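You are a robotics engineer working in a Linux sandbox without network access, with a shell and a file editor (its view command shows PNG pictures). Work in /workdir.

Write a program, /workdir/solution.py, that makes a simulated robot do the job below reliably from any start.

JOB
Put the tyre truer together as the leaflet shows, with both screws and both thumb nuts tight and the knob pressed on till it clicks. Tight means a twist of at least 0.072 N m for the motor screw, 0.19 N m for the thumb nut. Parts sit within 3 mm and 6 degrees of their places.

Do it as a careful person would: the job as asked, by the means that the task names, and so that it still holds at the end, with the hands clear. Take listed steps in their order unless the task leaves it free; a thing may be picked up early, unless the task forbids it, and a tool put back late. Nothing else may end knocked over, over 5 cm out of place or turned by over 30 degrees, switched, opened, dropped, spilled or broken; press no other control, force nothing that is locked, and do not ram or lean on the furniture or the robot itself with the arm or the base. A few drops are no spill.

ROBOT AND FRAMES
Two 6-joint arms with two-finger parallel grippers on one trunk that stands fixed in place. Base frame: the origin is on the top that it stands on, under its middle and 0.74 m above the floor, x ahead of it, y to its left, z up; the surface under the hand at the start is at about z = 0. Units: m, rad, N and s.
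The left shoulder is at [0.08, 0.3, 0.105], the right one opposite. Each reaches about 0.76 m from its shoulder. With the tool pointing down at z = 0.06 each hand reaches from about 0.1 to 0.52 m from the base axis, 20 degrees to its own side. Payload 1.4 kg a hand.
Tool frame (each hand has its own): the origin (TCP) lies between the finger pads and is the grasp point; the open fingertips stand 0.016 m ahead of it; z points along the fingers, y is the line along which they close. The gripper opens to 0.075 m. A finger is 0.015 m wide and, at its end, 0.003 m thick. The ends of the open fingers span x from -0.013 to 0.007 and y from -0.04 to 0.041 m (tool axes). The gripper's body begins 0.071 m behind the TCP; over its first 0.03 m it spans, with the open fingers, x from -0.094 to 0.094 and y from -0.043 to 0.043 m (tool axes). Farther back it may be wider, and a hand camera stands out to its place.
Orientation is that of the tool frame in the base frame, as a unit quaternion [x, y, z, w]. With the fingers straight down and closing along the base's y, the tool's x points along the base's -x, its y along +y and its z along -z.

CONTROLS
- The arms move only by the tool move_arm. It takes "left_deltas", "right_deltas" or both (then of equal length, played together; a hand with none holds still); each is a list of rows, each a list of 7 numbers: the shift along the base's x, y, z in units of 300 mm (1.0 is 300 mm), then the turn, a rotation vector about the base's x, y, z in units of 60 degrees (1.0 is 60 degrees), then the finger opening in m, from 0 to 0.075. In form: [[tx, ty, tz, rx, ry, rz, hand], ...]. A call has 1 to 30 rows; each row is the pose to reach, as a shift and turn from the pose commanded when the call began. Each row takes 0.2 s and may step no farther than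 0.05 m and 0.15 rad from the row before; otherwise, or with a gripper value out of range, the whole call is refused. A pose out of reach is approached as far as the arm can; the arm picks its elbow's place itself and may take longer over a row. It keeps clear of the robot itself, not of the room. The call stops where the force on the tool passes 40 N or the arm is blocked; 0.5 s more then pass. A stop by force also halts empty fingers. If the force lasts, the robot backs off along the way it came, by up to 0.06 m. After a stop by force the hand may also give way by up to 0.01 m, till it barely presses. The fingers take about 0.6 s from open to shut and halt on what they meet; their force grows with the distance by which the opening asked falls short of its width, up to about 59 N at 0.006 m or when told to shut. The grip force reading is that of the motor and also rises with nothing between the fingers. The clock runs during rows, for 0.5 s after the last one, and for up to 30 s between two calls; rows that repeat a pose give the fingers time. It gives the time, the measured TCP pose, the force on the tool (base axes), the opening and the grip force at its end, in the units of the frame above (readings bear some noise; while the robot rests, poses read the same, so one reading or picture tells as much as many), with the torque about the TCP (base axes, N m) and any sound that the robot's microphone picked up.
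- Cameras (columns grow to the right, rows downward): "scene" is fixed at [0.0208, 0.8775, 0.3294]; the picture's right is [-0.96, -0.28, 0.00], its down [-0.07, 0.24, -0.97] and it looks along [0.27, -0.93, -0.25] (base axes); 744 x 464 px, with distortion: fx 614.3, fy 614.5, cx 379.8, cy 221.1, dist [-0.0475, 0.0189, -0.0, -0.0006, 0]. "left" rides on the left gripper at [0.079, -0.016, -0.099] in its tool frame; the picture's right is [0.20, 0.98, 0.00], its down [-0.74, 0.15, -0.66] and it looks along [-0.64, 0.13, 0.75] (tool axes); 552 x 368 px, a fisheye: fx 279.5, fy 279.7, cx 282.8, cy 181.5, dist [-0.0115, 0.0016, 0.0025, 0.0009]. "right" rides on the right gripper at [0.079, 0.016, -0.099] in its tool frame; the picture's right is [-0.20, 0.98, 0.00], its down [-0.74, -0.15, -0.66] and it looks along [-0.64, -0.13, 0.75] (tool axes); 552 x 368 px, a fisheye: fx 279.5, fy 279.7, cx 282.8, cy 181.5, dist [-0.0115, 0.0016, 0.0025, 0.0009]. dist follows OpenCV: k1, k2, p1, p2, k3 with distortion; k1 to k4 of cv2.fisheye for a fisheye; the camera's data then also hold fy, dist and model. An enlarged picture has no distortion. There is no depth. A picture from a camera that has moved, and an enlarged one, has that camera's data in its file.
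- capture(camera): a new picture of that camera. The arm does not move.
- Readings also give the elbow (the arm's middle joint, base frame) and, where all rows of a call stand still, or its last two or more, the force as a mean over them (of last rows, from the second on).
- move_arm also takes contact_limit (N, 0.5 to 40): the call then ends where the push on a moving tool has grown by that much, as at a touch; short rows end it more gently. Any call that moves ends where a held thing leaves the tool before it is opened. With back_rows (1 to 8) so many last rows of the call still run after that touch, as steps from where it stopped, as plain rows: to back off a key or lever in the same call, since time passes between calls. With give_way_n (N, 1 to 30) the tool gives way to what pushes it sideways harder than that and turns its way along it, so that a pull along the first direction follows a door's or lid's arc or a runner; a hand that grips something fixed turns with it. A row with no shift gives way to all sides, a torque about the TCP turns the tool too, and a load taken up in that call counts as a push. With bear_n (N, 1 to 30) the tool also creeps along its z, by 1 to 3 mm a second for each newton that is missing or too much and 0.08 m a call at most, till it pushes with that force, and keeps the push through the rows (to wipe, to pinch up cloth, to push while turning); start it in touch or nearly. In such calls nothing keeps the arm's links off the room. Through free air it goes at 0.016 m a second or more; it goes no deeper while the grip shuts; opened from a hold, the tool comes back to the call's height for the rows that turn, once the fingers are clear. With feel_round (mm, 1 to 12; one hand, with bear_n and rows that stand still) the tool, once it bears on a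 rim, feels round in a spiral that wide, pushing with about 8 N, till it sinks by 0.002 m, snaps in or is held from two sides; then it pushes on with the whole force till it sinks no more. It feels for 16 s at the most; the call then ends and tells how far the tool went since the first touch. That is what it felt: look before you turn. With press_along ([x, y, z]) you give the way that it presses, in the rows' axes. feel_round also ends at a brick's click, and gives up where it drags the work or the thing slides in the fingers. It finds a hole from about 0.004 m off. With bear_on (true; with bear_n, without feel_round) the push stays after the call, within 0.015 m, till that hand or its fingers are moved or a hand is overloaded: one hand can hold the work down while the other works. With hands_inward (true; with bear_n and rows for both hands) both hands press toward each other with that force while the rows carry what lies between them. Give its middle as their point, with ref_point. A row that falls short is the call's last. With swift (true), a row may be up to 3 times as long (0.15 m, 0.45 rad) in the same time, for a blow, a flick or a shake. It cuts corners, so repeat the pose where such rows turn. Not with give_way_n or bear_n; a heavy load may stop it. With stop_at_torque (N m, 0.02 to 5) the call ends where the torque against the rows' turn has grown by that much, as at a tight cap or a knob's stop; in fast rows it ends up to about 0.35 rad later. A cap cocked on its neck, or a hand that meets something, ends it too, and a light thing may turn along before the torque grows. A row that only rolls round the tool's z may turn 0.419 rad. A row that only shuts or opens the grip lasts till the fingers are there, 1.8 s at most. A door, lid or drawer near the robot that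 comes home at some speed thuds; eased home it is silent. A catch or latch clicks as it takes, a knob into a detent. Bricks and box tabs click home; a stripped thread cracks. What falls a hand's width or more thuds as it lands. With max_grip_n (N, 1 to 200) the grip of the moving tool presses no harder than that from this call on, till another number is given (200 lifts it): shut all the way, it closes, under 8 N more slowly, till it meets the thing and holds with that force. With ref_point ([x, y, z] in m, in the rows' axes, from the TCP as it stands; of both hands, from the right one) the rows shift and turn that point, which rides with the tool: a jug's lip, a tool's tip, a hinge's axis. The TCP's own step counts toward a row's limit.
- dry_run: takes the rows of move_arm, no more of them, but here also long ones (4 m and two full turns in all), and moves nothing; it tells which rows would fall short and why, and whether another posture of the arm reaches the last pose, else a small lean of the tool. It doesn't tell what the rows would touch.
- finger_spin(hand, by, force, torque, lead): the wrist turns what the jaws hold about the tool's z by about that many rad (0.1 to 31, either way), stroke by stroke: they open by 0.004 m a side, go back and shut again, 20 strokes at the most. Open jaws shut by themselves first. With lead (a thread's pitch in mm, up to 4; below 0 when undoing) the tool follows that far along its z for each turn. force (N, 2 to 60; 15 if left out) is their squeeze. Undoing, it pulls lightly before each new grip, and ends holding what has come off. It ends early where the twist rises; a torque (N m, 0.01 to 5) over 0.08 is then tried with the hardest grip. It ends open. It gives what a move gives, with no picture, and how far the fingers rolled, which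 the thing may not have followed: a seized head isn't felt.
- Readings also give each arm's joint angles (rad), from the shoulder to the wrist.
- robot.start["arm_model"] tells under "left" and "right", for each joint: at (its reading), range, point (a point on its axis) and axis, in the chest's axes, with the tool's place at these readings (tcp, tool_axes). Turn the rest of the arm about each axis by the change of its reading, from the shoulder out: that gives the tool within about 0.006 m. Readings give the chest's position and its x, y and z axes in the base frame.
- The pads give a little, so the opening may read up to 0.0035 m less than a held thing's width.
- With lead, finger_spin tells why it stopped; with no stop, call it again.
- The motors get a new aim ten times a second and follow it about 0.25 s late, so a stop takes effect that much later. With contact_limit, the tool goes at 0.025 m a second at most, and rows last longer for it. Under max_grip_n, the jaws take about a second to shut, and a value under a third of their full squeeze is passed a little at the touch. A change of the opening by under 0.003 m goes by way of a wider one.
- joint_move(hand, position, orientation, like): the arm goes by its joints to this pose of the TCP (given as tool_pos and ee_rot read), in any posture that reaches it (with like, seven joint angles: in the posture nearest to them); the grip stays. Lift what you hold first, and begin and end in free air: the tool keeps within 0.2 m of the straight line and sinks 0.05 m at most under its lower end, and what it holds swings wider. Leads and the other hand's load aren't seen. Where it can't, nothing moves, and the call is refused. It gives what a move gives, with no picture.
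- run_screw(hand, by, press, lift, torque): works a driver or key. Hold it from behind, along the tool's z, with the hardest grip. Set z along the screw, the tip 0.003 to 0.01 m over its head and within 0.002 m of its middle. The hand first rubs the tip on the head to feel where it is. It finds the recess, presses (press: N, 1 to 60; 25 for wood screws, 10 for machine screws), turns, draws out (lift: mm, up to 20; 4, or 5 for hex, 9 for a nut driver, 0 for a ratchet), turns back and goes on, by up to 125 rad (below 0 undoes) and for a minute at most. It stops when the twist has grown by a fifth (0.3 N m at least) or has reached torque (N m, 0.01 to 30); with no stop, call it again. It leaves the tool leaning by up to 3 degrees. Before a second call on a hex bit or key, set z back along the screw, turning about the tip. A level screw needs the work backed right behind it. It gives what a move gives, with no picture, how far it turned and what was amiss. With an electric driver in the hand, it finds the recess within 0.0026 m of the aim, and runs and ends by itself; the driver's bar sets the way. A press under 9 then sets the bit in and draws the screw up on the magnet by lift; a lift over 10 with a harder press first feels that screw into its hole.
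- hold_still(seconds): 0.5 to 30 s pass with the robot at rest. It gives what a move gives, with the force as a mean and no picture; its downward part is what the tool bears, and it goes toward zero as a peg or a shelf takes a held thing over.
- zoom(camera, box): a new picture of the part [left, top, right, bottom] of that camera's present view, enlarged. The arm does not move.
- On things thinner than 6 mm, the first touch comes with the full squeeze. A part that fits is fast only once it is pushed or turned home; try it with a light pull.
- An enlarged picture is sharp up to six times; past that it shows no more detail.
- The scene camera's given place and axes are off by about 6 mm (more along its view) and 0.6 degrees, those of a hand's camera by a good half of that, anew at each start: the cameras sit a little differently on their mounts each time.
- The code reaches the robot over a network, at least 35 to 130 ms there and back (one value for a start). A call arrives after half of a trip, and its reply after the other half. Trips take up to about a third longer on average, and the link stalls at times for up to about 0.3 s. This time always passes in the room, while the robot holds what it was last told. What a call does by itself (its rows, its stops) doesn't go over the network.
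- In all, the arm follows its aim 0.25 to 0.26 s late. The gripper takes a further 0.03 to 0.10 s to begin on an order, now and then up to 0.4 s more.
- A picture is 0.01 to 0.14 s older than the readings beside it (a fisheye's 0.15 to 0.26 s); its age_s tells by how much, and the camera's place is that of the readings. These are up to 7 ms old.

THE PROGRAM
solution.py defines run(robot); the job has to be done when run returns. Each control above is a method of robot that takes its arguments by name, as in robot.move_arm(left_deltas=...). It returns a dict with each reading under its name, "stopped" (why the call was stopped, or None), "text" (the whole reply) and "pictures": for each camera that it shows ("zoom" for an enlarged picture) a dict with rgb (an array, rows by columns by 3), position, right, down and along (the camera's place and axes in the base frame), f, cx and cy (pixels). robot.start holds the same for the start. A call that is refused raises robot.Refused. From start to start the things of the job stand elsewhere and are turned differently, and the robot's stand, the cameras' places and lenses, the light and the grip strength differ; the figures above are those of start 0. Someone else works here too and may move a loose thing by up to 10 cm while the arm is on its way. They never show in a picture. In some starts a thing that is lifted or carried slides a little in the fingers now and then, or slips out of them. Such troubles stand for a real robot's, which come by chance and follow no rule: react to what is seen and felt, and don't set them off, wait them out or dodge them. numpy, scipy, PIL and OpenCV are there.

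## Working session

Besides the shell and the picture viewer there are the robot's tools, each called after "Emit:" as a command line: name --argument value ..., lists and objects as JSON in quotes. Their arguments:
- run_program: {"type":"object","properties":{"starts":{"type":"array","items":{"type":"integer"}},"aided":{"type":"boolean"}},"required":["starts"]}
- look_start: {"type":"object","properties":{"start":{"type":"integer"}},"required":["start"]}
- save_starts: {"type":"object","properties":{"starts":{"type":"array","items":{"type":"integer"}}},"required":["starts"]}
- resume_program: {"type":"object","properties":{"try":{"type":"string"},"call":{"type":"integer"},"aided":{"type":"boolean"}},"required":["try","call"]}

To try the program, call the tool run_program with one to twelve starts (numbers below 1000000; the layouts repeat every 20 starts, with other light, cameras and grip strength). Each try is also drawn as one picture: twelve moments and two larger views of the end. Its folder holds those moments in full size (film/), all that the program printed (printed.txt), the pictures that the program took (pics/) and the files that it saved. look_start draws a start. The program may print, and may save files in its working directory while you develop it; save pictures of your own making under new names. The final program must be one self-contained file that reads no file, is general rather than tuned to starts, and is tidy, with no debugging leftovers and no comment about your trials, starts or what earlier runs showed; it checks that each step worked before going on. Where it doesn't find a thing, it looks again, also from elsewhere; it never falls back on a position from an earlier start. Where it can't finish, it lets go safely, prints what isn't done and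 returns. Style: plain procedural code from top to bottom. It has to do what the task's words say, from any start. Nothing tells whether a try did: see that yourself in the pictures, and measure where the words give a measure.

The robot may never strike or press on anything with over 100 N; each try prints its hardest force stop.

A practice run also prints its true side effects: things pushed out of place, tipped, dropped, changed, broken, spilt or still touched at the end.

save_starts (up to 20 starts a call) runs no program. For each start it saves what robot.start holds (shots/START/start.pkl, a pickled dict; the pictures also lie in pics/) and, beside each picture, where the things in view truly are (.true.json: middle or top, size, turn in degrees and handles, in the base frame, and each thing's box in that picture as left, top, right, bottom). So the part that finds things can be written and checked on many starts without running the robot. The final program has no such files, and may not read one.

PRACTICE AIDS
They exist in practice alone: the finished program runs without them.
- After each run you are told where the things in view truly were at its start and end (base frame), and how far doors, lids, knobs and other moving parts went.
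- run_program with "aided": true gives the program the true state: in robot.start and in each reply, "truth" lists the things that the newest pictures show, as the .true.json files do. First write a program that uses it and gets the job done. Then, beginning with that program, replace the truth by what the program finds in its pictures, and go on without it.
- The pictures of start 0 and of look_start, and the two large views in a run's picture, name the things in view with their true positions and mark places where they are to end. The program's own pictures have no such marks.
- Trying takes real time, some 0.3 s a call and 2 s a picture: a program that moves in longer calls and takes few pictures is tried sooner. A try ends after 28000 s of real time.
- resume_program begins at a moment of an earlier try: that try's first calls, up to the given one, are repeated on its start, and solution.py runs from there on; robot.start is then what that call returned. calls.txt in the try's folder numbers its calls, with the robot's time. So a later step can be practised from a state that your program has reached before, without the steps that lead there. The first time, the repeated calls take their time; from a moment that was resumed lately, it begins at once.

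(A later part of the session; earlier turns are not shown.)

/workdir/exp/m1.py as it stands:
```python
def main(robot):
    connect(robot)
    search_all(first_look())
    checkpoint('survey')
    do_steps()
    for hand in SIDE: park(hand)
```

```bash
cd /workdir; ls; wc -l mod/*.py exp/dev.py exp/m1.py
```

```text
build.py
data
exp
lib.py
mod
pics
runs
shots
solution.py
src
start0
tmp
  129 mod/a_geom.py
  348 mod/b_see.py
  227 mod/c_arm.py
   61 mod/d_parts.py
  242 mod/e_find.py
  163 mod/f_plan.py
  123 mod/g_move.py
  351 mod/h_work.py
   27 exp/dev.py
    6 exp/m1.py
 1677 total
```

```bash
cd /workdir; cat mod/a_geom.py mod/b_see.py
```

```text
import cv2
import numpy as np
from scipy.spatial import ConvexHull
from scipy.spatial.transform import Rotation

# ---------------------------------------------------------------- poses and arm kinematics

SIDE = {'left': 1.0, 'right': -1.0}
JOINT_LOW = np.array([-2.5, -1.53, -1.15, -3.107, -1.53, -2.059])
JOINT_HIGH = np.array([2.5, 2.05, 1.479, -0.035, 1.53, 2.059])
FLIP = np.diag([-1.0, 1.0, -1.0])
UP = np.array([0.0, 0.0, 1.0])
MM = 0.001
MAT_Z = 0.006


def rx(a):
    c, s = np.cos(a), np.sin(a)
    return np.array([[1, 0, 0], [0, c, -s], [0, s, c]])


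def ry(a):
    c, s = np.cos(a), np.sin(a)
    return np.array([[c, 0, s], [0, 1, 0], [-s, 0, c]])


def rz(a):
    c, s = np.cos(a), np.sin(a)
    return np.array([[c, -s, 0], [s, c, 0], [0, 0, 1]])


def turn(v):
    return cv2.Rodrigues(np.array(v, float))[0]


def rotvec(R):
    return Rotation.from_matrix(R).as_rotvec()


def pose(R=np.eye(3), p=(0, 0, 0)):
    T = np.eye(4)
    T[:3, :3], T[:3, 3] = R, p
    return T


def inv(T):
    return pose(T[:3, :3].T, -T[:3, :3].T @ T[:3, 3])


def apply(T, P):
    return np.asarray(P) @ T[:3, :3].T + T[:3, 3]


def shifted(T, v):
    return pose(T[:3, :3], T[:3, 3] + v)


def nudge(T, d):
    """T shifted by d[:3] and turned by d[3:] about its own origin, in the outer axes."""
    return pose(turn(d[3:]) @ T[:3, :3], T[:3, 3] + d[:3])


def offset(A, B):
    """The nudge that takes B to A."""
    return np.r_[A[:3, 3] - B[:3, 3], rotvec(A[:3, :3] @ B[:3, :3].T)]


def swung(T, centre, v):
    """T turned by the rotation vector v about a point."""
    R = turn(v)
    return pose(R, centre - R @ centre) @ T


def heading(T):
    return np.arctan2(T[1, 0], T[0, 0])


def tilt(T):
    return np.arccos(np.clip(T[2, 2], -1, 1))


def norm(v):
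    return np.linalg.norm(v, axis=-1)


def shoulder(hand):
    return np.array([0.06, 0.3 * SIDE[hand], 0.105])


def chain(hand, a):
    """Tool pose, joint points and joint axes at the joint angles a."""
    R0, p0 = rz(a[0]), shoulder(hand)
    R1, p1 = R0 @ ry(a[1]), p0 + R0[:, 0] * 0.02
    R2, p2 = R1 @ ry(a[2]), p1 + R1[:, 2] * 0.264
    R3, p3 = R2 @ ry(a[3]), p2 + R2 @ [0.245, 0, 0.06]
    R5, p4 = R3 @ rx(a[4]) @ rz(a[5]), p3 - R3[:, 2] * 0.074
    T = pose(R5 @ FLIP, p4 + R5 @ [-0.044, 0, -0.1665])
    return T, np.array([p0, p1, p2, p3, p4, p4]), np.array([R0[:, 2], R0[:, 1], R0[:, 1], R0[:, 1], R3[:, 0], R5[:, 2]])


def fk(hand, a):
    return chain(hand, a)[0]


def ik(hand, T):
    """Joint angles for a tool pose, or None beyond the arm's length."""
    R5 = T[:3, :3] @ FLIP
    w = T[:3, 3] - R5 @ [-0.044, 0, -0.1665] - shoulder(hand)
    a0 = np.arctan2(w[1], w[0])
    M = rz(-a0) @ R5
    pitch = np.arctan2(M[0, 2], M[2, 2])
    r, z = np.hypot(w[0], w[1]) - 0.02 + 0.074 * np.sin(pitch), w[2] + 0.074 * np.cos(pitch)
    upper, fore = 0.264, np.hypot(0.245, 0.06)
    c = (r * r + z * z - upper ** 2 - fore ** 2) / (2 * upper * fore)
    if abs(c) > 1:
        return None
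    a1 = np.arctan2(r, z) - np.arctan2(fore * np.sqrt(1 - c * c), upper + fore * c)
    a2 = np.arccos(c) - np.arctan2(0.245, 0.06)
    return np.array([a0, a1, a2, pitch - a1 - a2, -np.arcsin(np.clip(M[1, 2], -1, 1)), np.arctan2(M[1, 0], M[1, 1])])


def hand_pose(p, yaw=0.0, lean=0.0, toward=0.0):
    """Fingers down at p, then tipped by lean so that they point along the bearing toward."""
    return pose(rz(toward) @ ry(-lean) @ rz(yaw - toward) @ FLIP, p)


def bearing(hand, p):
    d = p[:2] - shoulder(hand)[:2]
    return np.arctan2(d[1], d[0])


# ---------------------------------------------------------------- pictures and the mat's grid

GRID = 0.05

link, arms, mat, world = {}, {}, {}, {}


def project(pic, P):
    """Pixels of points given in the camera's axes."""
    return P[..., :2] / np.maximum(P[..., 2:], MM) * pic['f'] + [pic['cx'], pic['cy']]


def tool_of(pic):
    return pic['T'] @ inv(arms[pic['hand']]['mount'])


def sample(img, uv):
    m = uv.reshape(uv.shape[0], -1, 2).astype(np.float32)
    return cv2.remap(img, m[..., 0], m[..., 1], cv2.INTER_LINEAR).reshape(uv.shape[:-1] + img.shape[2:])


def inside(pic, uv, margin=3):
    return ((uv > margin) & (uv < np.array(pic['rgb'].shape[1::-1]) - 1 - margin)).all(-1)


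def mat_mask(pic):
    f = cv2.GaussianBlur(pic['rgb'].astype(np.float32), (0, 0), 1.0) + 8
    green = np.minimum(np.log(f[..., 1] / f[..., 0]) - 0.12, np.log(f[..., 1] / f[..., 2]))
    return ((green > 0.03) & (f[..., 1] > 38)).astype(np.uint8)


def top_view(pic, img, T, corner, size, res, z=MAT_Z):
    """The picture as seen from above on the plane at z; rows run along x, columns along y."""
    K = np.array([[pic['f'], 0, pic['cx']], [0, pic['f'], pic['cy']], [0, 0, 1]])
    H = K @ (inv(T) @ np.array([[0, res, corner[0]], [res, 0, corner[1]], [0, 0, z], [0, 0, 1]]))[:3]
    out = cv2.warpPerspective(img, H, (size[1], size[0]), flags=cv2.INTER_LINEAR | cv2.WARP_INVERSE_MAP)
    out[H[2, 0] * np.arange(size[1]) + H[2, 1] * np.arange(size[0])[:, None] + H[2, 2] < 0.01] = 0
    return out


def grid_points(pic, T):
    """Points on the mat's heavy lines: rays in camera axes, the axis across each line, strength."""
    n, corner = 520, T[:2, 3] - 0.26
    light = top_view(pic, np.log(pic['rgb'][..., :2].astype(np.float32).mean(2) + 10), T, corner, (n, n), MM)
    clear = cv2.erode(top_view(pic, mat_mask(pic), T, corner, (n, n), MM), np.ones((9, 9), np.uint8), borderValue=0) > 0
    rays, axes, power = [], [], []
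    for axis, (img, ok) in enumerate([(light, clear), (light.T.copy(), clear.T)]):
        s = cv2.GaussianBlur(img, (9, 7), sigmaX=3, sigmaY=0.7)
        ridge = np.minimum(s - np.roll(s, 3, 0), s - np.roll(s, -3, 0))
        before, after = np.roll(s, 1, 0), np.roll(s, -1, 0)
        peak = ok & (s > before) & (s >= after) & (ridge > 0.012) & (np.arange(n) % 3 == 0)
        i, j = np.nonzero(peak & (ridge >= cv2.dilate(ridge * ok, np.ones((27, 1), np.uint8))))
        fine = i + 0.5 * (before - after)[i, j] / (before + after - 2 * s)[i, j]
        xy = np.c_[fine, j] if axis == 0 else np.c_[j, fine]
        rays.append(apply(inv(T), np.c_[xy * MM + corner, np.full(len(i), MAT_Z)]))
        axes.append(np.full(len(i), axis))
        power.append(np.minimum(ridge[i, j], 0.08))
    return np.vstack(rays), np.concatenate(axes), np.concatenate(power)


def fit_grid(pic, T, origin):
    """Camera pose near T that puts the heavy lines on the grid through origin, and its information matrix."""
    prior, total = np.diag(np.repeat([0.012 ** -2, 0.06 ** -2], 3)), np.zeros(6)
    coarse = [(8, 0.12), (8, 0.14), (6, 0.17), (5, 0.2), (4, 0.3), (3, 0.3), (2, 0.3), (1, 0.3)]
    fine = [(2, 0.3), (1, 0.3), (0.7, 0.3), (0.5, 0.3), (0.5, 0.3)]
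    for stages in (coarse, fine):
        rays, axis, power = grid_points(pic, T)
        if len(rays) < 60:
            return None
        k = np.arange(len(axis))
        for tolerance, radius in stages:
            v = rays @ T[:3, :3].T
            v *= ((MAT_Z - T[2, 3]) / v[:, 2])[:, None]
            flat = norm(v[:, :2])
            w = power / 0.05 * np.exp(-(flat / max(radius, np.percentile(flat, 30))) ** 4)
            across = (v + T[:3, 3])[k, axis] - origin[axis]
            if not total.any():
                wave = w * np.exp(2j * np.pi * across / GRID)
                phase = np.array([np.angle(wave[axis == a].sum()) for a in (0, 1)]) / (2 * np.pi) * GRID
                T, across = shifted(T, np.r_[-phase, 0]), across - phase[axis]
            error = (across + GRID / 2) % GRID - GRID / 2
            n = np.eye(3)[axis]
            n[:, 2] = -v[k, axis] / v[:, 2]
            J = np.c_[n, np.cross(v, n)]
            sigma = 0.006 * norm(v) * norm(n) * (1 + tolerance / 2)
            w = w / (1 + (error / (tolerance * MM)) ** 2) ** 2 / sigma ** 2
            H = J.T @ (J * w[:, None])
            step = -np.linalg.solve(H + prior, J.T @ (w * error) + prior @ total)
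            T, total = nudge(T, step), total + step
    good = np.abs(error) < MM
    if min((good & (axis == a)).sum() for a in (0, 1)) < 40 or power[good].sum() < 0.6 * power.sum():
        return None
    return T, H


# ---------------------------------------------------------------- solids and their outlines (sizes in mm)

def box(x0, x1, y0, y1, z0, z1, look=''):
    return dict(kind='box', lo=np.array([x0, y0, z0]) * MM, hi=np.array([x1, y1, z1]) * MM, look=look)


def rod(axis, at, a0, a1, r0, r1=None, look=''):
    """A cylinder or cone along one of the axes."""
    return dict(kind='rod', axis=axis, c=np.insert(np.array(at, float), axis, 0) * MM, a=(a0 * MM, a1 * MM),
                r=(r0 * MM, (r0 if r1 is None else r1) * MM), look=look)


def hole(at, z, r):
    return dict(kind='hole', c=np.array([*at, z]) * MM, r=r * MM, look='')


def line(a, b):
    return dict(kind='line', a=np.array(a) * MM, b=np.array(b) * MM, look='')


def hull(points):
    """A convex solid whose outline is not used."""
    points = np.array(points) * MM
    return dict(kind='hull', points=points, planes=np.unique(ConvexHull(points).equations.round(6), axis=0), look='')


def moved(model, T):
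    """Boxes, rods and holes at an upright pose that is turned by whole quarters."""
    out = []
    for solid in map(dict, model):
        if solid['kind'] == 'box':
            solid['lo'], solid['hi'] = np.sort(apply(T, [solid['lo'], solid['hi']]), 0)
        else:
            solid['c'] = apply(T, solid['c'])
        if solid['kind'] == 'rod':
            way = T[:3, solid['axis']]
            k = solid['axis'] = int(np.abs(way).argmax())
            solid['a'], solid['r'] = zip(*sorted(zip(np.array(solid['a']) * way[k] + solid['c'][k], solid['r'])))
            solid['c'][k] = 0
        out.append(solid)
    return out


def corners(solid):
    """Points that span a solid."""
    if solid['kind'] == 'box':
        return np.where(np.indices((2, 2, 2)).reshape(3, -1).T, solid['hi'], solid['lo'])
    if solid['kind'] == 'rod':
        E, k, t = np.eye(3), solid['axis'], np.arange(16)[:, None] * np.pi / 8
        ring = np.cos(t) * E[(k + 1) % 3] + np.sin(t) * E[(k + 2) % 3]
        return np.vstack([solid['c'] + a * E[k] + r * ring for a, r in zip(solid['a'], solid['r'])])
    return solid.get('points', np.zeros((0, 3)))


def span(model):
    return np.vstack([corners(solid) for solid in model])


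def distance(solid, P):
    """How far points lie outside a solid."""
    if solid['kind'] == 'box':
        d = np.maximum(solid['lo'] - P, P - solid['hi'])
    elif solid['kind'] == 'rod':
        k = solid['axis']
        d = np.c_[norm(np.delete(P - solid['c'], k, 1)) - max(solid['r']),
                  np.maximum(solid['a'][0] - P[:, k], P[:, k] - solid['a'][1])]
    elif solid['kind'] == 'hull':
        return (P @ solid['planes'][:, :3].T + solid['planes'][:, 3]).max(1)
    else:
        return np.full(len(P), np.inf)
    return norm(np.maximum(d, 0)) + np.minimum(d.max(1), 0)


def paint(img, pic, model, O, value, grow=0.0):
    """Fill in where the picture shows a model."""
    for solid in model:
        P = apply(inv(pic['T']) @ O, corners(solid))
        P = P[P[:, 2] > 0.005]
        if len(P) > 2:
            rim = cv2.convexHull(np.clip(project(pic, P), -9999, 9999).round().astype(np.int32))
            cv2.fillConvexPoly(img, rim, value)
            cv2.polylines(img, [rim], True, value, int(np.clip(2 * grow * pic['f'] / P[:, 2].mean(), 1, 99)))


def spaced(length, gap, least=1):
    n = max(least, int(length / gap + 0.4137))
    return (np.arange(n)[:, None] + 0.5) / n


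def outline(solid, eye, gap):
    """Points and tangents of those edges of a solid that face the eye."""
    E, points, tangents = np.eye(3), [np.zeros((0, 3))], [np.zeros((0, 3))]

    def segment(a, b):
        u = spaced(norm(b - a), gap)
        points.append(a + u * (b - a))
        tangents.append(np.tile((b - a) / norm(b - a), (len(u), 1)))

    def circle(centre, axis, r, facing):
        t = 2 * np.pi * spaced(2 * np.pi * r, gap, 16)
        n = np.cos(t) * E[(axis + 1) % 3] + np.sin(t) * E[(axis + 2) % 3]
        n = n[facing(centre + r * n, n)]
        points.append(centre + r * n)
        tangents.append(np.cross(E[axis], n))

    if solid['kind'] == 'line':
        segment(solid['a'], solid['b'])
    elif solid['kind'] == 'hole' and eye[2] > solid['c'][2]:
        circle(solid['c'], 2, solid['r'], lambda p, n: np.ones(len(p), bool))
    elif solid['kind'] == 'box':
        ends, front = np.array([solid['lo'], solid['hi']]), np.array([eye < solid['lo'], eye > solid['hi']])
        for k in range(3):
            i, j = (k + 1) % 3, (k + 2) % 3
            for si, sj in ((0, 0), (0, 1), (1, 0), (1, 1)):
                if front[si, i] or front[sj, j]:
                    corner = ends[si, i] * E[i] + ends[sj, j] * E[j]
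                    segment(corner + ends[0, k] * E[k], corner + ends[1, k] * E[k])
    elif solid['kind'] == 'rod':
        k, (a0, a1), (r0, r1) = solid['axis'], solid['a'], solid['r']
        slope, foot, head = (r0 - r1) / (a1 - a0), solid['c'] + a0 * E[k], solid['c'] + a1 * E[k]
        for centre, r, cap in ((foot, r0, eye[k] < a0), (head, r1, eye[k] > a1)):
            circle(centre, k, r, lambda p, n: cap | (((eye - p) * (n + slope * E[k])).sum(1) > 0))
        v, i, j = eye - foot, (k + 1) % 3, (k + 2) % 3
        c = (r0 - slope * v[k]) / max(np.hypot(v[i], v[j]), 1e-6)
        for t in np.arctan2(v[j], v[i]) + np.arccos(c) * np.array([-1, 1]) if abs(c) < 0.95 else ():
            n = np.cos(t) * E[i] + np.sin(t) * E[j]
            segment(foot + r0 * n, head + r1 * n)
    return np.vstack(points), np.vstack(tangents)


def entry(solid, eye, D, grow=0.0):
    """Where the rays eye + t D first enter a solid; inf for those that miss it."""
    with np.errstate(divide='ignore', invalid='ignore'):
        if solid['kind'] == 'box':
            a, b = (solid['lo'] - grow - eye) / D, (solid['hi'] + grow - eye) / D
            t0, t1 = np.minimum(a, b).max(1), np.maximum(a, b).min(1)
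        elif solid['kind'] == 'rod':
            k = solid['axis']
            o, d = np.delete(eye - solid['c'], k), np.delete(D, k, 1)
            A, B = (d * d).sum(1), d @ o
            root = np.sqrt(B * B - A * (o @ o - (min(solid['r']) + grow) ** 2))
            a, b = (solid['a'][0] - grow - eye[k]) / D[:, k], (solid['a'][1] + grow - eye[k]) / D[:, k]
            t0, t1 = np.maximum((-B - root) / A, np.minimum(a, b)), np.minimum((-B + root) / A, np.maximum(a, b))
        elif solid['kind'] == 'hull':
            rate = D @ solid['planes'][:, :3].T
            t = (grow - solid['planes'] @ np.r_[eye, 1]) / rate
            t0, t1 = np.where(rate < 0, t, -np.inf).max(1), np.where(rate > 0, t, np.inf).min(1)
        else:
            return np.full(len(D), np.inf)
        return np.where((t0 < t1) & (t0 > 0), t0, np.inf)


def hidden(model, O, eye, P, grow):
    """Which of the points P the model at the pose O hides from the eye."""
    eye, P = apply(inv(O), eye), apply(inv(O), P)
    out = np.zeros(len(P), bool)
    for solid in model:
        out |= entry(solid, eye, P - eye, grow) < 1
    return out


def seen_edges(pic, model, O, others, gap):
    """Points and tangents, in the model's axes, of the edges that the picture shows."""
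    eye = pic['T'][:3, 3]
    parts = [outline(s, apply(inv(O), eye), gap) for s in model if s['look'] != 'vague']
    P, tangent = np.vstack([q[0] for q in parts]), np.vstack([q[1] for q in parts])
    ok = inside(pic, project(pic, apply(inv(pic['T']) @ O, P)), 6)
    P, tangent = P[ok], tangent[ok]
    ok = ~hidden(model, O, eye, apply(O, P), -0.2 * MM)
    for other, at in [*others, (pic['fingers'], tool_of(pic))]:
        ok &= ~hidden(other, at, eye, apply(O, P), 0.4 * MM)
    return P[ok], tangent[ok]


def image_normals(pic, P, tangent):
    uv = project(pic, P)
    t = project(pic, P + 1e-4 * tangent) - uv
    return uv, np.stack([-t[..., 1], t[..., 0]], -1) / (norm(t)[..., None] + 1e-12)


def tone(pic):
    if 'tone' not in pic:
        pic['tone'] = cv2.GaussianBlur(np.sqrt(pic['rgb'].astype(np.float32) / 255), (0, 0), 0.7)
    return pic['tone']


def find_edges(pic, uv, normal, reach):
    """Offset along its normal, in pixels, and strength of the likeliest edge near each point."""
    s = np.arange(-reach - 1.5, reach + 1.75, 0.5)
    along = np.c_[-normal[:, 1], normal[:, 0]]
    spots = (uv[:, None, None] + s[:, None, None] * normal[:, None, None]
             + np.array([-2.0, 0, 2.0])[:, None] * along[:, None, None])
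    profile = sample(tone(pic), spots).mean(2)
    step, s = norm(profile[:, 4:] - profile[:, :-4]), s[2:-2]
    peak = np.zeros_like(step, bool)
    peak[:, 1:-1] = (step[:, 1:-1] > step[:, :-2]) & (step[:, 1:-1] >= step[:, 2:])
    score = np.where(peak, np.sqrt(step) * np.exp(-0.5 * (s / (0.7 * reach)) ** 2), 0)
    j, k = np.clip(score.argmax(1), 1, len(s) - 2), np.arange(len(uv))
    a, b, c = step[k, j - 1], step[k, j], step[k, j + 1]
    return s[j] + 0.25 * np.clip((a - c) / np.minimum(a + c - 2 * b, -1e-6), -2, 2), np.where(score.max(1) > 0, b, 0)


def fit_edges(pics, model, O, spread, reaches=(2, 1.4, 1, 0.7, 0.5, 0.4), others=(), gap=MM, anchor=None):
    """Pose of a model near O from its edges, and the share of them that the pictures bear out.

    spread: how far (m, rad; outer axes) the pose may be from the anchor. reaches: search widths in mm.
    """
    anchor = O if anchor is None else anchor
    prior, share = np.diag(np.maximum(spread, 1e-7) ** -2.0), 0.0
    for stage, reach in enumerate(reaches):
        if stage % 3 == 0:
            edges = [seen_edges(pic, model, O, others, gap) for pic in pics]
        H, g, found = prior.copy(), -prior @ offset(O, anchor), []
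        for pic, (P, tangent) in zip(pics, edges):
            if len(P) < 4:
                continue
            M = inv(pic['T']) @ O
            Q = apply(M, P)
            uv, normal = image_normals(pic, Q, tangent @ M[:3, :3].T)
            scale = pic['f'] / np.median(Q[:, 2])
            width = max(reach * MM * scale, 2.0)
            error, strength = find_edges(pic, uv, normal, width)
            push = np.c_[normal, -(normal * Q[:, :2]).sum(1) / Q[:, 2]] * (pic['f'] / Q[:, 2:]) @ pic['T'][:3, :3].T
            J = np.c_[push, np.cross(P @ O[:3, :3].T, push)]
            w = np.clip((strength - 0.02) / 0.1, 0, 1) / (1 + (error / (0.35 * width)) ** 2) ** 2
            w /= 1 + (0.25 * MM * scale) ** 2
            H, g = H + J.T @ (J * w[:, None]), g + J.T @ (w * error)
            found.append((strength > 0.03) & (np.abs(error) < max(0.25 * MM * scale, 1.0)))
        if not found:
            return O, 0.0
        O, share = nudge(O, np.linalg.solve(H, g)), np.concatenate(found).mean()
    return O, share


def search_edges(pics, model, poses, others=(), gap=MM, blur=0.4):
    """Of many poses close together, the one whose outline lies best on the pictures' edges."""
    stack, score = np.array(poses), np.zeros(len(poses))
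    middle = poses[np.argmin(norm(stack[:, :3, 3] - stack[:, :3, 3].mean(0)))]
    for pic in pics:
        P, tangent = seen_edges(pic, model, middle, others, gap)
        if len(P) < 4:
            continue
        M = inv(pic['T']) @ middle
        normal = image_normals(pic, apply(M, P), tangent @ M[:3, :3].T)[1]
        width = max(blur * MM * pic['f'] / np.median(apply(M, P)[:, 2]), 1.0)
        img = cv2.GaussianBlur(tone(pic), (0, 0), 0.6 * width)
        M = inv(pic['T']) @ stack
        uv = project(pic, P @ M[:, :3, :3].transpose(0, 2, 1) + M[:, None, :3, 3])
        contrast = norm(sample(img, uv + width * normal) - sample(img, uv - width * normal))
        score += (np.sqrt(np.minimum(contrast, 0.3)) * inside(pic, uv, width + 1)).sum(1)
    return poses[int(score.argmax())]
```

```bash
cd /workdir; cat mod/c_arm.py mod/d_parts.py
```

```text
# ---------------------------------------------------------------- the arms and where they truly are

OPEN = 0.075
FISHEYE_SIZE = (552, 368)
# Errors of one arm: joint offsets, joint sag per N m, shift and turn of its foot, shift and turn of its tool.
ARM_SPREAD = np.r_[[0.03] * 6, 0.004, 0.008, 0.02, 0.02, [0.003] * 3, [0.004] * 3, [0.002] * 3, [0.008] * 3]
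MAT_SPREAD = np.array([0.025, 0.025, 0.03])
FIX_NOISE = np.diag(np.repeat([0.6 * MM, 0.002], 3) ** 2)
TIP_LINES = [((5.25, -0.05, 15.5), (-5.67, -0.2, 14.85)), ((-5.67, -0.2, 14.85), (-27.1, 0.35, -9)),
             ((6, 2.92, 14), (6, 7.09, -9)), ((5.25, 1.35, 16.5), (5.25, 2.55, 16.4))]
FINGER = [(16.5, -6, 5.5, 2.6), (-9, -27, 8, 7.1), (-50, -80, 9, 24)]


class Trouble(Exception):
    """A step that cannot be done as things stand."""


def connect(robot):
    link.update(robot=robot, reply=robot.start)
    mat.update(origin=None, errors=np.zeros(2 * len(ARM_SPREAD) + 3), fixes=[],
               doubt=np.diag(np.r_[ARM_SPREAD, ARM_SPREAD, MAT_SPREAD] ** 2))
    for hand in SIDE:
        pic = robot.start['pictures'][hand]
        u, _, v = np.linalg.svd(np.array([pic['right'], pic['down'], pic['along']]).T)
        arms[hand] = dict(aim=read_pose(hand), jaws=OPEN, lens=(pic['f'], pic['cx'], pic['cy']), trim=np.zeros(6),
                          mount=inv(read_pose(hand)) @ pose(u @ v, pic['position']), fixed_at=np.zeros(6),
                          lead=np.zeros(6), side=1, load=None, parked=False)


def reading(hand, name):
    return np.array(link['reply'][hand + '_' + name])


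def read_pose(hand):
    return pose(Rotation.from_quat(reading(hand, 'ee_rot')).as_matrix(), reading(hand, 'tool_pos'))


def gravity_load(hand, a):
    """Torques that the arm's weight puts on the four joints that sag."""
    T, at, axis = chain(hand, a)
    masses = [(1.5, (at[1] + at[2]) / 2), (1.0, (at[2] + at[3]) / 2), (0.4, at[3]), (1.0, 0.6 * at[4] + 0.4 * T[:3, 3])]
    return np.array([sum(9.8 * m * (axis[j, 1] * (p - at[j])[0] - axis[j, 0] * (p - at[j])[1]) for m, p in masses[j - 1:])
                     for j in (1, 2, 3, 4)])


def arm_errors(hand):
    """One arm's share of the estimated errors: its joints', the pose of its foot and that of its tool."""
    e, m = mat['errors'][(hand == 'right') * len(ARM_SPREAD):], mat['errors'][-3:]
    foot = pose(rz(m[2]), [m[0], m[1], 0]) @ shifted(swung(np.eye(4), shoulder(hand), e[13:16]), e[10:13])
    return e[:6], e[6:10], foot, nudge(np.eye(4), e[16:22])


def true_pose(hand, a):
    """Where the tool is at the read angles a, and how that pose depends on the errors."""
    (bias, sag, foot, tool), load = arm_errors(hand), gravity_load(hand, a)
    T, at, axis = chain(hand, a + bias + np.r_[0, sag * load, 0])
    T, at, axis = foot @ T @ tool, apply(foot, at), axis @ foot[:3, :3].T
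    joints = np.vstack([np.cross(axis, T[:3, 3] - at).T, axis.T])
    whole = np.eye(6)
    whole[:3, 3:] = np.cross(np.eye(3), T[:3, 3] - shoulder(hand)).T
    J, first = np.zeros((6, len(mat['errors']))), (hand == 'right') * len(ARM_SPREAD)
    J[:, first:first + len(ARM_SPREAD)] = np.c_[joints, joints[:, 1:5] * load, whole, np.kron(np.eye(2), T[:3, :3])]
    J[:, -3:] = np.c_[np.eye(6)[:, :2], np.r_[np.cross(UP, T[:3, 3]), UP]]
    return T, J


def angles_for(hand, T):
    """Read joint angles at which the tool truly has the pose T, or None."""
    bias, sag, foot, tool = arm_errors(hand)
    a = ik(hand, inv(foot) @ T @ inv(tool))
    return None if a is None else a - bias - np.r_[0, sag * gravity_load(hand, a - bias), 0]


def spare(hand, T):
    """How far the joint nearest to its limit is from it at the pose T."""
    a = angles_for(hand, T)
    return -1.0 if a is None else np.minimum(a - JOINT_LOW, JOINT_HIGH - a).min()


def read_angles(hand):
    a = ik(hand, read_pose(hand))
    if a is None:
        q, s = reading(hand, 'joint angles'), SIDE[hand]
        a = np.array([-s * q[0], q[1], q[3] - np.pi / 2, q[4] - np.pi / 2, s * (q[5] - np.pi / 2), s * q[6]])
    return a


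def tool_pose(hand):
    """Best estimate of the tool's true pose; near the last fix, that fix decides."""
    a, arm = read_angles(hand), arms[hand]
    near = np.exp(-(norm(a - arm['fixed_at']) / 0.4) ** 2)
    return nudge(true_pose(hand, a)[0], near * arm['trim'])


CELLS = [GRID * np.array([i, j, 0, 0, 0, 0]) for i in (0, -1, 1) for j in (0, -1, 1)]


def solve_errors():
    """Fit the arms' errors to all fixes."""
    A = np.diag(np.r_[ARM_SPREAD, ARM_SPREAD, MAT_SPREAD] ** -2)
    g = -A @ mat['errors']
    for taken in mat['fixes']:
        expected, J = true_pose(taken['hand'], taken['angles'])
        r = offset(taken['camera'] @ inv(arms[taken['hand']]['mount']), expected)
        A, g = A + J.T @ taken['weight'] @ J, g + r @ taken['weight'] @ J
    mat['doubt'] = np.linalg.inv(A)
    mat['errors'] = mat['errors'] + mat['doubt'] @ g


def learn(hand, T, H):
    """Take in a measured tool pose, whose place is known only to whole cells of the grid."""
    a, noise = read_angles(hand), np.linalg.inv(H) + FIX_NOISE
    expected, J = true_pose(hand, a)
    r = offset(T, expected) + np.array(CELLS)
    misfit = (r @ np.linalg.inv(J @ mat['doubt'] @ J.T + noise) * r).sum(1)
    if misfit.min() > 300:
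        return False
    T = nudge(T, CELLS[misfit.argmin()])
    if all(taken['hand'] != hand or norm(taken['angles'] - a) > 0.2 for taken in mat['fixes']):
        mat['fixes'].append(dict(hand=hand, angles=a, camera=T @ arms[hand]['mount'], weight=np.linalg.inv(noise)))
        solve_errors()
        solve_errors()
    residue = offset(T, true_pose(hand, a)[0])
    arms[hand].update(trim=np.linalg.solve(H + np.linalg.inv(4 * FIX_NOISE), H @ residue), fixed_at=a)
    return True


def finger_solids(gap):
    return [hull([(x, s * (y + gap / MM / 2), z) for z, x0, x1, thick in FINGER[i:i + 2] for x in (x0, x1) for y in (0, thick)])
            for s in (-1, 1) for i in (0, 1)]


def place_picture(pic, hand):
    mount = arms[hand]['mount']
    pic.update(hand=hand, T=tool_pose(hand) @ mount, fingers=finger_solids(max(reading(hand, 'finger_gap'), 0) + MM))
    return pic


def zoom(hand, centre, half):
    """An enlarged picture; centre and half width are slopes from the camera's axis."""
    f, cx, cy = arms[hand]['lens']
    rim = np.array(centre) + half * np.array([[-1, 0], [1, 0], [0, -1], [0, 1]])
    r = np.maximum(norm(rim), 1e-6)[:, None]
    px = rim / r * np.arctan(r) * f + [cx, cy]
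    size = FISHEYE_SIZE
    low, high = np.clip(px.min(0), 0, np.array(size) - 40), np.clip(px.max(0), 40, size)
    reply = link['robot'].zoom(camera=hand, box=[float(v) for v in (*low, *high)])
    return place_picture(dict(reply['pictures']['zoom']), hand)


def look_at(hand, p, radius):
    c = apply(inv(tool_pose(hand) @ arms[hand]['mount']), p)
    return zoom(hand, c[:2] / c[2], max(radius / c[2], 0.165))


def fix(hand):
    """A wide picture, with the camera's pose measured on the mat's grid where enough of that shows."""
    pic = zoom(hand, (0, -0.05), 0.8)
    found = fit_grid(pic, pic['T'], np.zeros(2) if mat['origin'] is None else mat['origin'])
    pic['fixed'] = False
    if found:
        T, H = found
        if mat['origin'] is None:
            mat['origin'] = pic['T'][:2, 3] - T[:2, 3]
            T = shifted(T, np.r_[mat['origin'], 0])
        tool, lever = T @ inv(arms[hand]['mount']), np.eye(6)
        lever[:3, 3:] = np.cross(np.eye(3), T[:3, 3] - tool[:3, 3]).T
        pic['fixed'] = learn(hand, tool, lever.T @ H @ lever + np.eye(6))
    return place_picture(pic, hand)


def fingertip_offset(hand):
    """How far the open fingertips are, in the hand's own picture, from where its mount puts them."""
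    mount = arms[hand]['mount']
    tip = apply(inv(mount), [0, 0, 0.008])
    pic = dict(zoom(hand, tip[:2] / tip[2], 0.42), T=mount, fingers=[])
    model = [line(*[(x, s * (y + OPEN / MM / 2), z) for x, y, z in ends]) for s in (-1, 1) for ends in TIP_LINES]
    steps = np.arange(-10.5, 10.6, 0.75) * MM
    tries = [pose(p=mount[:3, :3] @ [x, y, z]) for x in steps for y in steps for z in steps[::2]]
    O = search_edges([pic], model, tries)
    O, share = fit_edges([pic], model, O, [0.005] * 3 + [0] * 3, (0.8, 0.6, 0.4, 0.3), gap=0.5 * MM)
    return O[:3, 3], share


def play(hand, aims, jaws=None, **options):
    """Run through commanded poses, one a row; False if that was cut short."""
    arm = arms[hand]
    arm.update(jaws=arm['jaws'] if jaws is None else float(np.clip(jaws, 0, OPEN)), parked=False)
    for first in range(0, len(aims), 30):
        part = aims[first:first + 30]
        rows = [[*map(float, offset(T, arm['aim']) / np.repeat([0.3, np.pi / 3], 3)), arm['jaws']] for T in part]
        reply = link['robot'].move_arm(**{hand + '_deltas': rows}, **options)
        link['reply'], arm['aim'] = reply, part[-1]
        if reply.get('heard'): say('HEARD', reply['heard'])  # dev
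        if reply['stopped'] or any('out of reach' in key for key in reply):
            say('CUT', reply['stopped'], {k: v for k, v in reply.items() if 'reach' in k}, 'aim', ik(hand, part[-1]), 'read', read_angles(hand))  # dev
            arm['aim'] = read_pose(hand)
            return False
    return True


def between(A, B, step=0.045, angle=0.14):
    """Poses after A, up to B, along a straight line."""
    d = offset(B, A)
    n = int(max(norm(d[:3]) / step, norm(d[3:]) / angle)) + 1
    return [nudge(A, d * i / n) for i in range(1, n + 1)]


def glide(hand, stops, jaws=None, step=0.045, **options):
    """Run in straight lines through commanded poses."""
    starts = [arms[hand]['aim'], *stops]
    return play(hand, [T for A, B in zip(starts, stops) for T in between(A, B, step)], jaws, **options)


def command(hand, T):
    """The command that stands for a true pose, with the lead that the arm has been found to need here."""
    a = angles_for(hand, T)
    if a is None:
        raise Trouble('a pose is out of reach')
    return nudge(fk(hand, a), arms[hand]['lead'])


def set_jaws(hand, jaws, rows=3, **options):
    play(hand, [arms[hand]['aim']] * rows, jaws, **options)
    return float(reading(hand, 'finger_gap'))


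# ---------------------------------------------------------------- the kit (mm; each part stands on z = 0)

def mirrored(make):
    return [solid for s in (-1, 1) for solid in make(s)]


def dowel(at):
    return [rod(2, at, 16, 25, 2.5, look='metal'), rod(2, at, 25, 27, 2.5, 1.3, 'metal')]


def post(s):
    y = sorted((21 * s, 31 * s))
    return [box(-18.8, 6, *y, 16, 39.7, 'red'), box(-18.8, -13.3, *y, 39.7, 46, 'red'), box(-8.5, 6, *y, 39.7, 46, 'red'),
            rod(2, (-1, 26 * s), 46, 73.2, 2.5, look='metal'), rod(2, (-1, 26 * s), 73.2, 74, 2.5, 2.15, 'metal')]


def wheel(s):
    return [rod(0, (0, 15.8), *sorted((31.5 * s, 36 * s)), 4.3, look='metal'),
            rod(0, (0, 15.8), *sorted((36 * s, 47 * s)), 11.3, look='dark')]


MODEL = {
    'bed': [box(-66, 66, -82, 82, 0, 16, 'metal'), box(20, 59, 36, 78, 16, 35.5, 'dark'),
            rod(2, (39, 57), 35.5, 44, 3, look='metal'), rod(2, (39, 57), 44, 46, 3, 1.8, 'metal'),
            hole((52, -18), 16, 2.3), hole((52, -58), 16, 2.3), *mirrored(post),
            *dowel((20, -62)), *dowel((52, -38)), *dowel((-36, 38)), *dowel((-36, -38))],
    'knob': [rod(2, (0, 0), 0, 16, 11, look='metal')],
    'motor': [box(-32, 32, -41, 8, 0, 4.3, 'red'), *[hole(at, 4.3, 2.7) for at in ((-20, 0), (0, 0), (20, 0), (24, -32))],
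              box(-28, 6, -37.5, -19.5, 4.3, 17.6, 'red'), rod(0, (-28.5, 25.6), -41.3, -34.7, 17.5, look='metal'),
              rod(0, (-28.5, 25.6), -30, -22, 14, look='metal'), rod(0, (-28.5, 25.6), -22, -2, 14.1, look='yellow'),
              rod(0, (-28.5, 25.6), -2, 6, 14, look='metal'), rod(0, (-28.5, 25.6), 6, 12, 13.5, look='dark')],
    'screw': [rod(2, (0, 0), 0, 9.8, 2.5, look='metal'), rod(2, (0, 0), 9.8, 12.7, 4.35, look='metal'),
              rod(2, (0, 0), 12.7, 14.05, 4.35, 3.6, 'metal')],
    'spindle': [rod(0, (0, 15.8), -3.2, 3.2, 15.8, look='metal'), rod(0, (0, 15.8), -31.5, 31.5, 2, look='metal'),
                *mirrored(wheel)],
    'clamp': [box(-35, 35, -12.5, 12.5, 12.1, 18.7, 'red'), box(-32, -20, -12, 12, 0, 12.1, 'red'),
              box(20, 32, -12, 12, 0, 12.1, 'red'), hole((-26, 5.5), 18.7, 2.8), hole((26, 5.5), 18.7, 2.8)],
    'nut': [rod(2, (0, 0), 0, 4, 6, look='vague'), rod(2, (0, 0), 4, 14.2, 12.3, look='brass'), hole((0, 0), 14.2, 2.5)],
    'block': [box(-54, 54, -9.4, 9.4, 0, 37.5, 'dark'), box(-54, -30, -0.4, 13.7, 12, 38.3, 'orange'),
              box(30, 54, -0.4, 13.7, 12, 38.3, 'orange')],
}
BOARD = np.array([0.165, 0.43])
# On and behind the board: the screwdriver in its stand, two holders and the leaflet.
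FIXTURES = [box(-2.5, 42.5, 267.5, 312.5, 0, 33), rod(2, (19, 294), 33, 97, 20), box(-82, -58, 121, 189, 0, 5),
            box(67, 83, -221, -213, 0, 24), box(67, 83, -177, -169, 0, 24),
            hull([(x, y, z) for y in (-250, 250) for x, z in ((170, -6), (363, 260), (400, -6))])]
# The robot's own feet and mast, in the base frame.
FEET = [rod(2, (30, 0), 0, 70, 52), rod(2, (30, 0), 70, 500, 25), *mirrored(lambda s: [
    box(20, 100, 300 * s - 102, 300 * s + 102, 0, 8), rod(2, (60, 300 * s), 0, 150, 45)])]


def on_bed(x, y, z, degrees=-90):
    return pose(rz(np.radians(degrees)), np.array([x, y, z]) * MM)


# The leaflet's steps: each part with its seat on the bed.
STEPS = [('knob', on_bed(39, 57, 36.2)), ('motor', on_bed(52, -38, 16)), ('screw', on_bed(52, -18, 10)),
         ('screw', on_bed(52, -58, 10)), ('spindle', on_bed(-10.9, 0, 25.9)), ('clamp', on_bed(-6.5, 0, 46)),
         ('nut', on_bed(-1, 26, 64.7)), ('nut', on_bed(-1, -26, 64.7)), ('block', on_bed(-36, 0, 16))]
```

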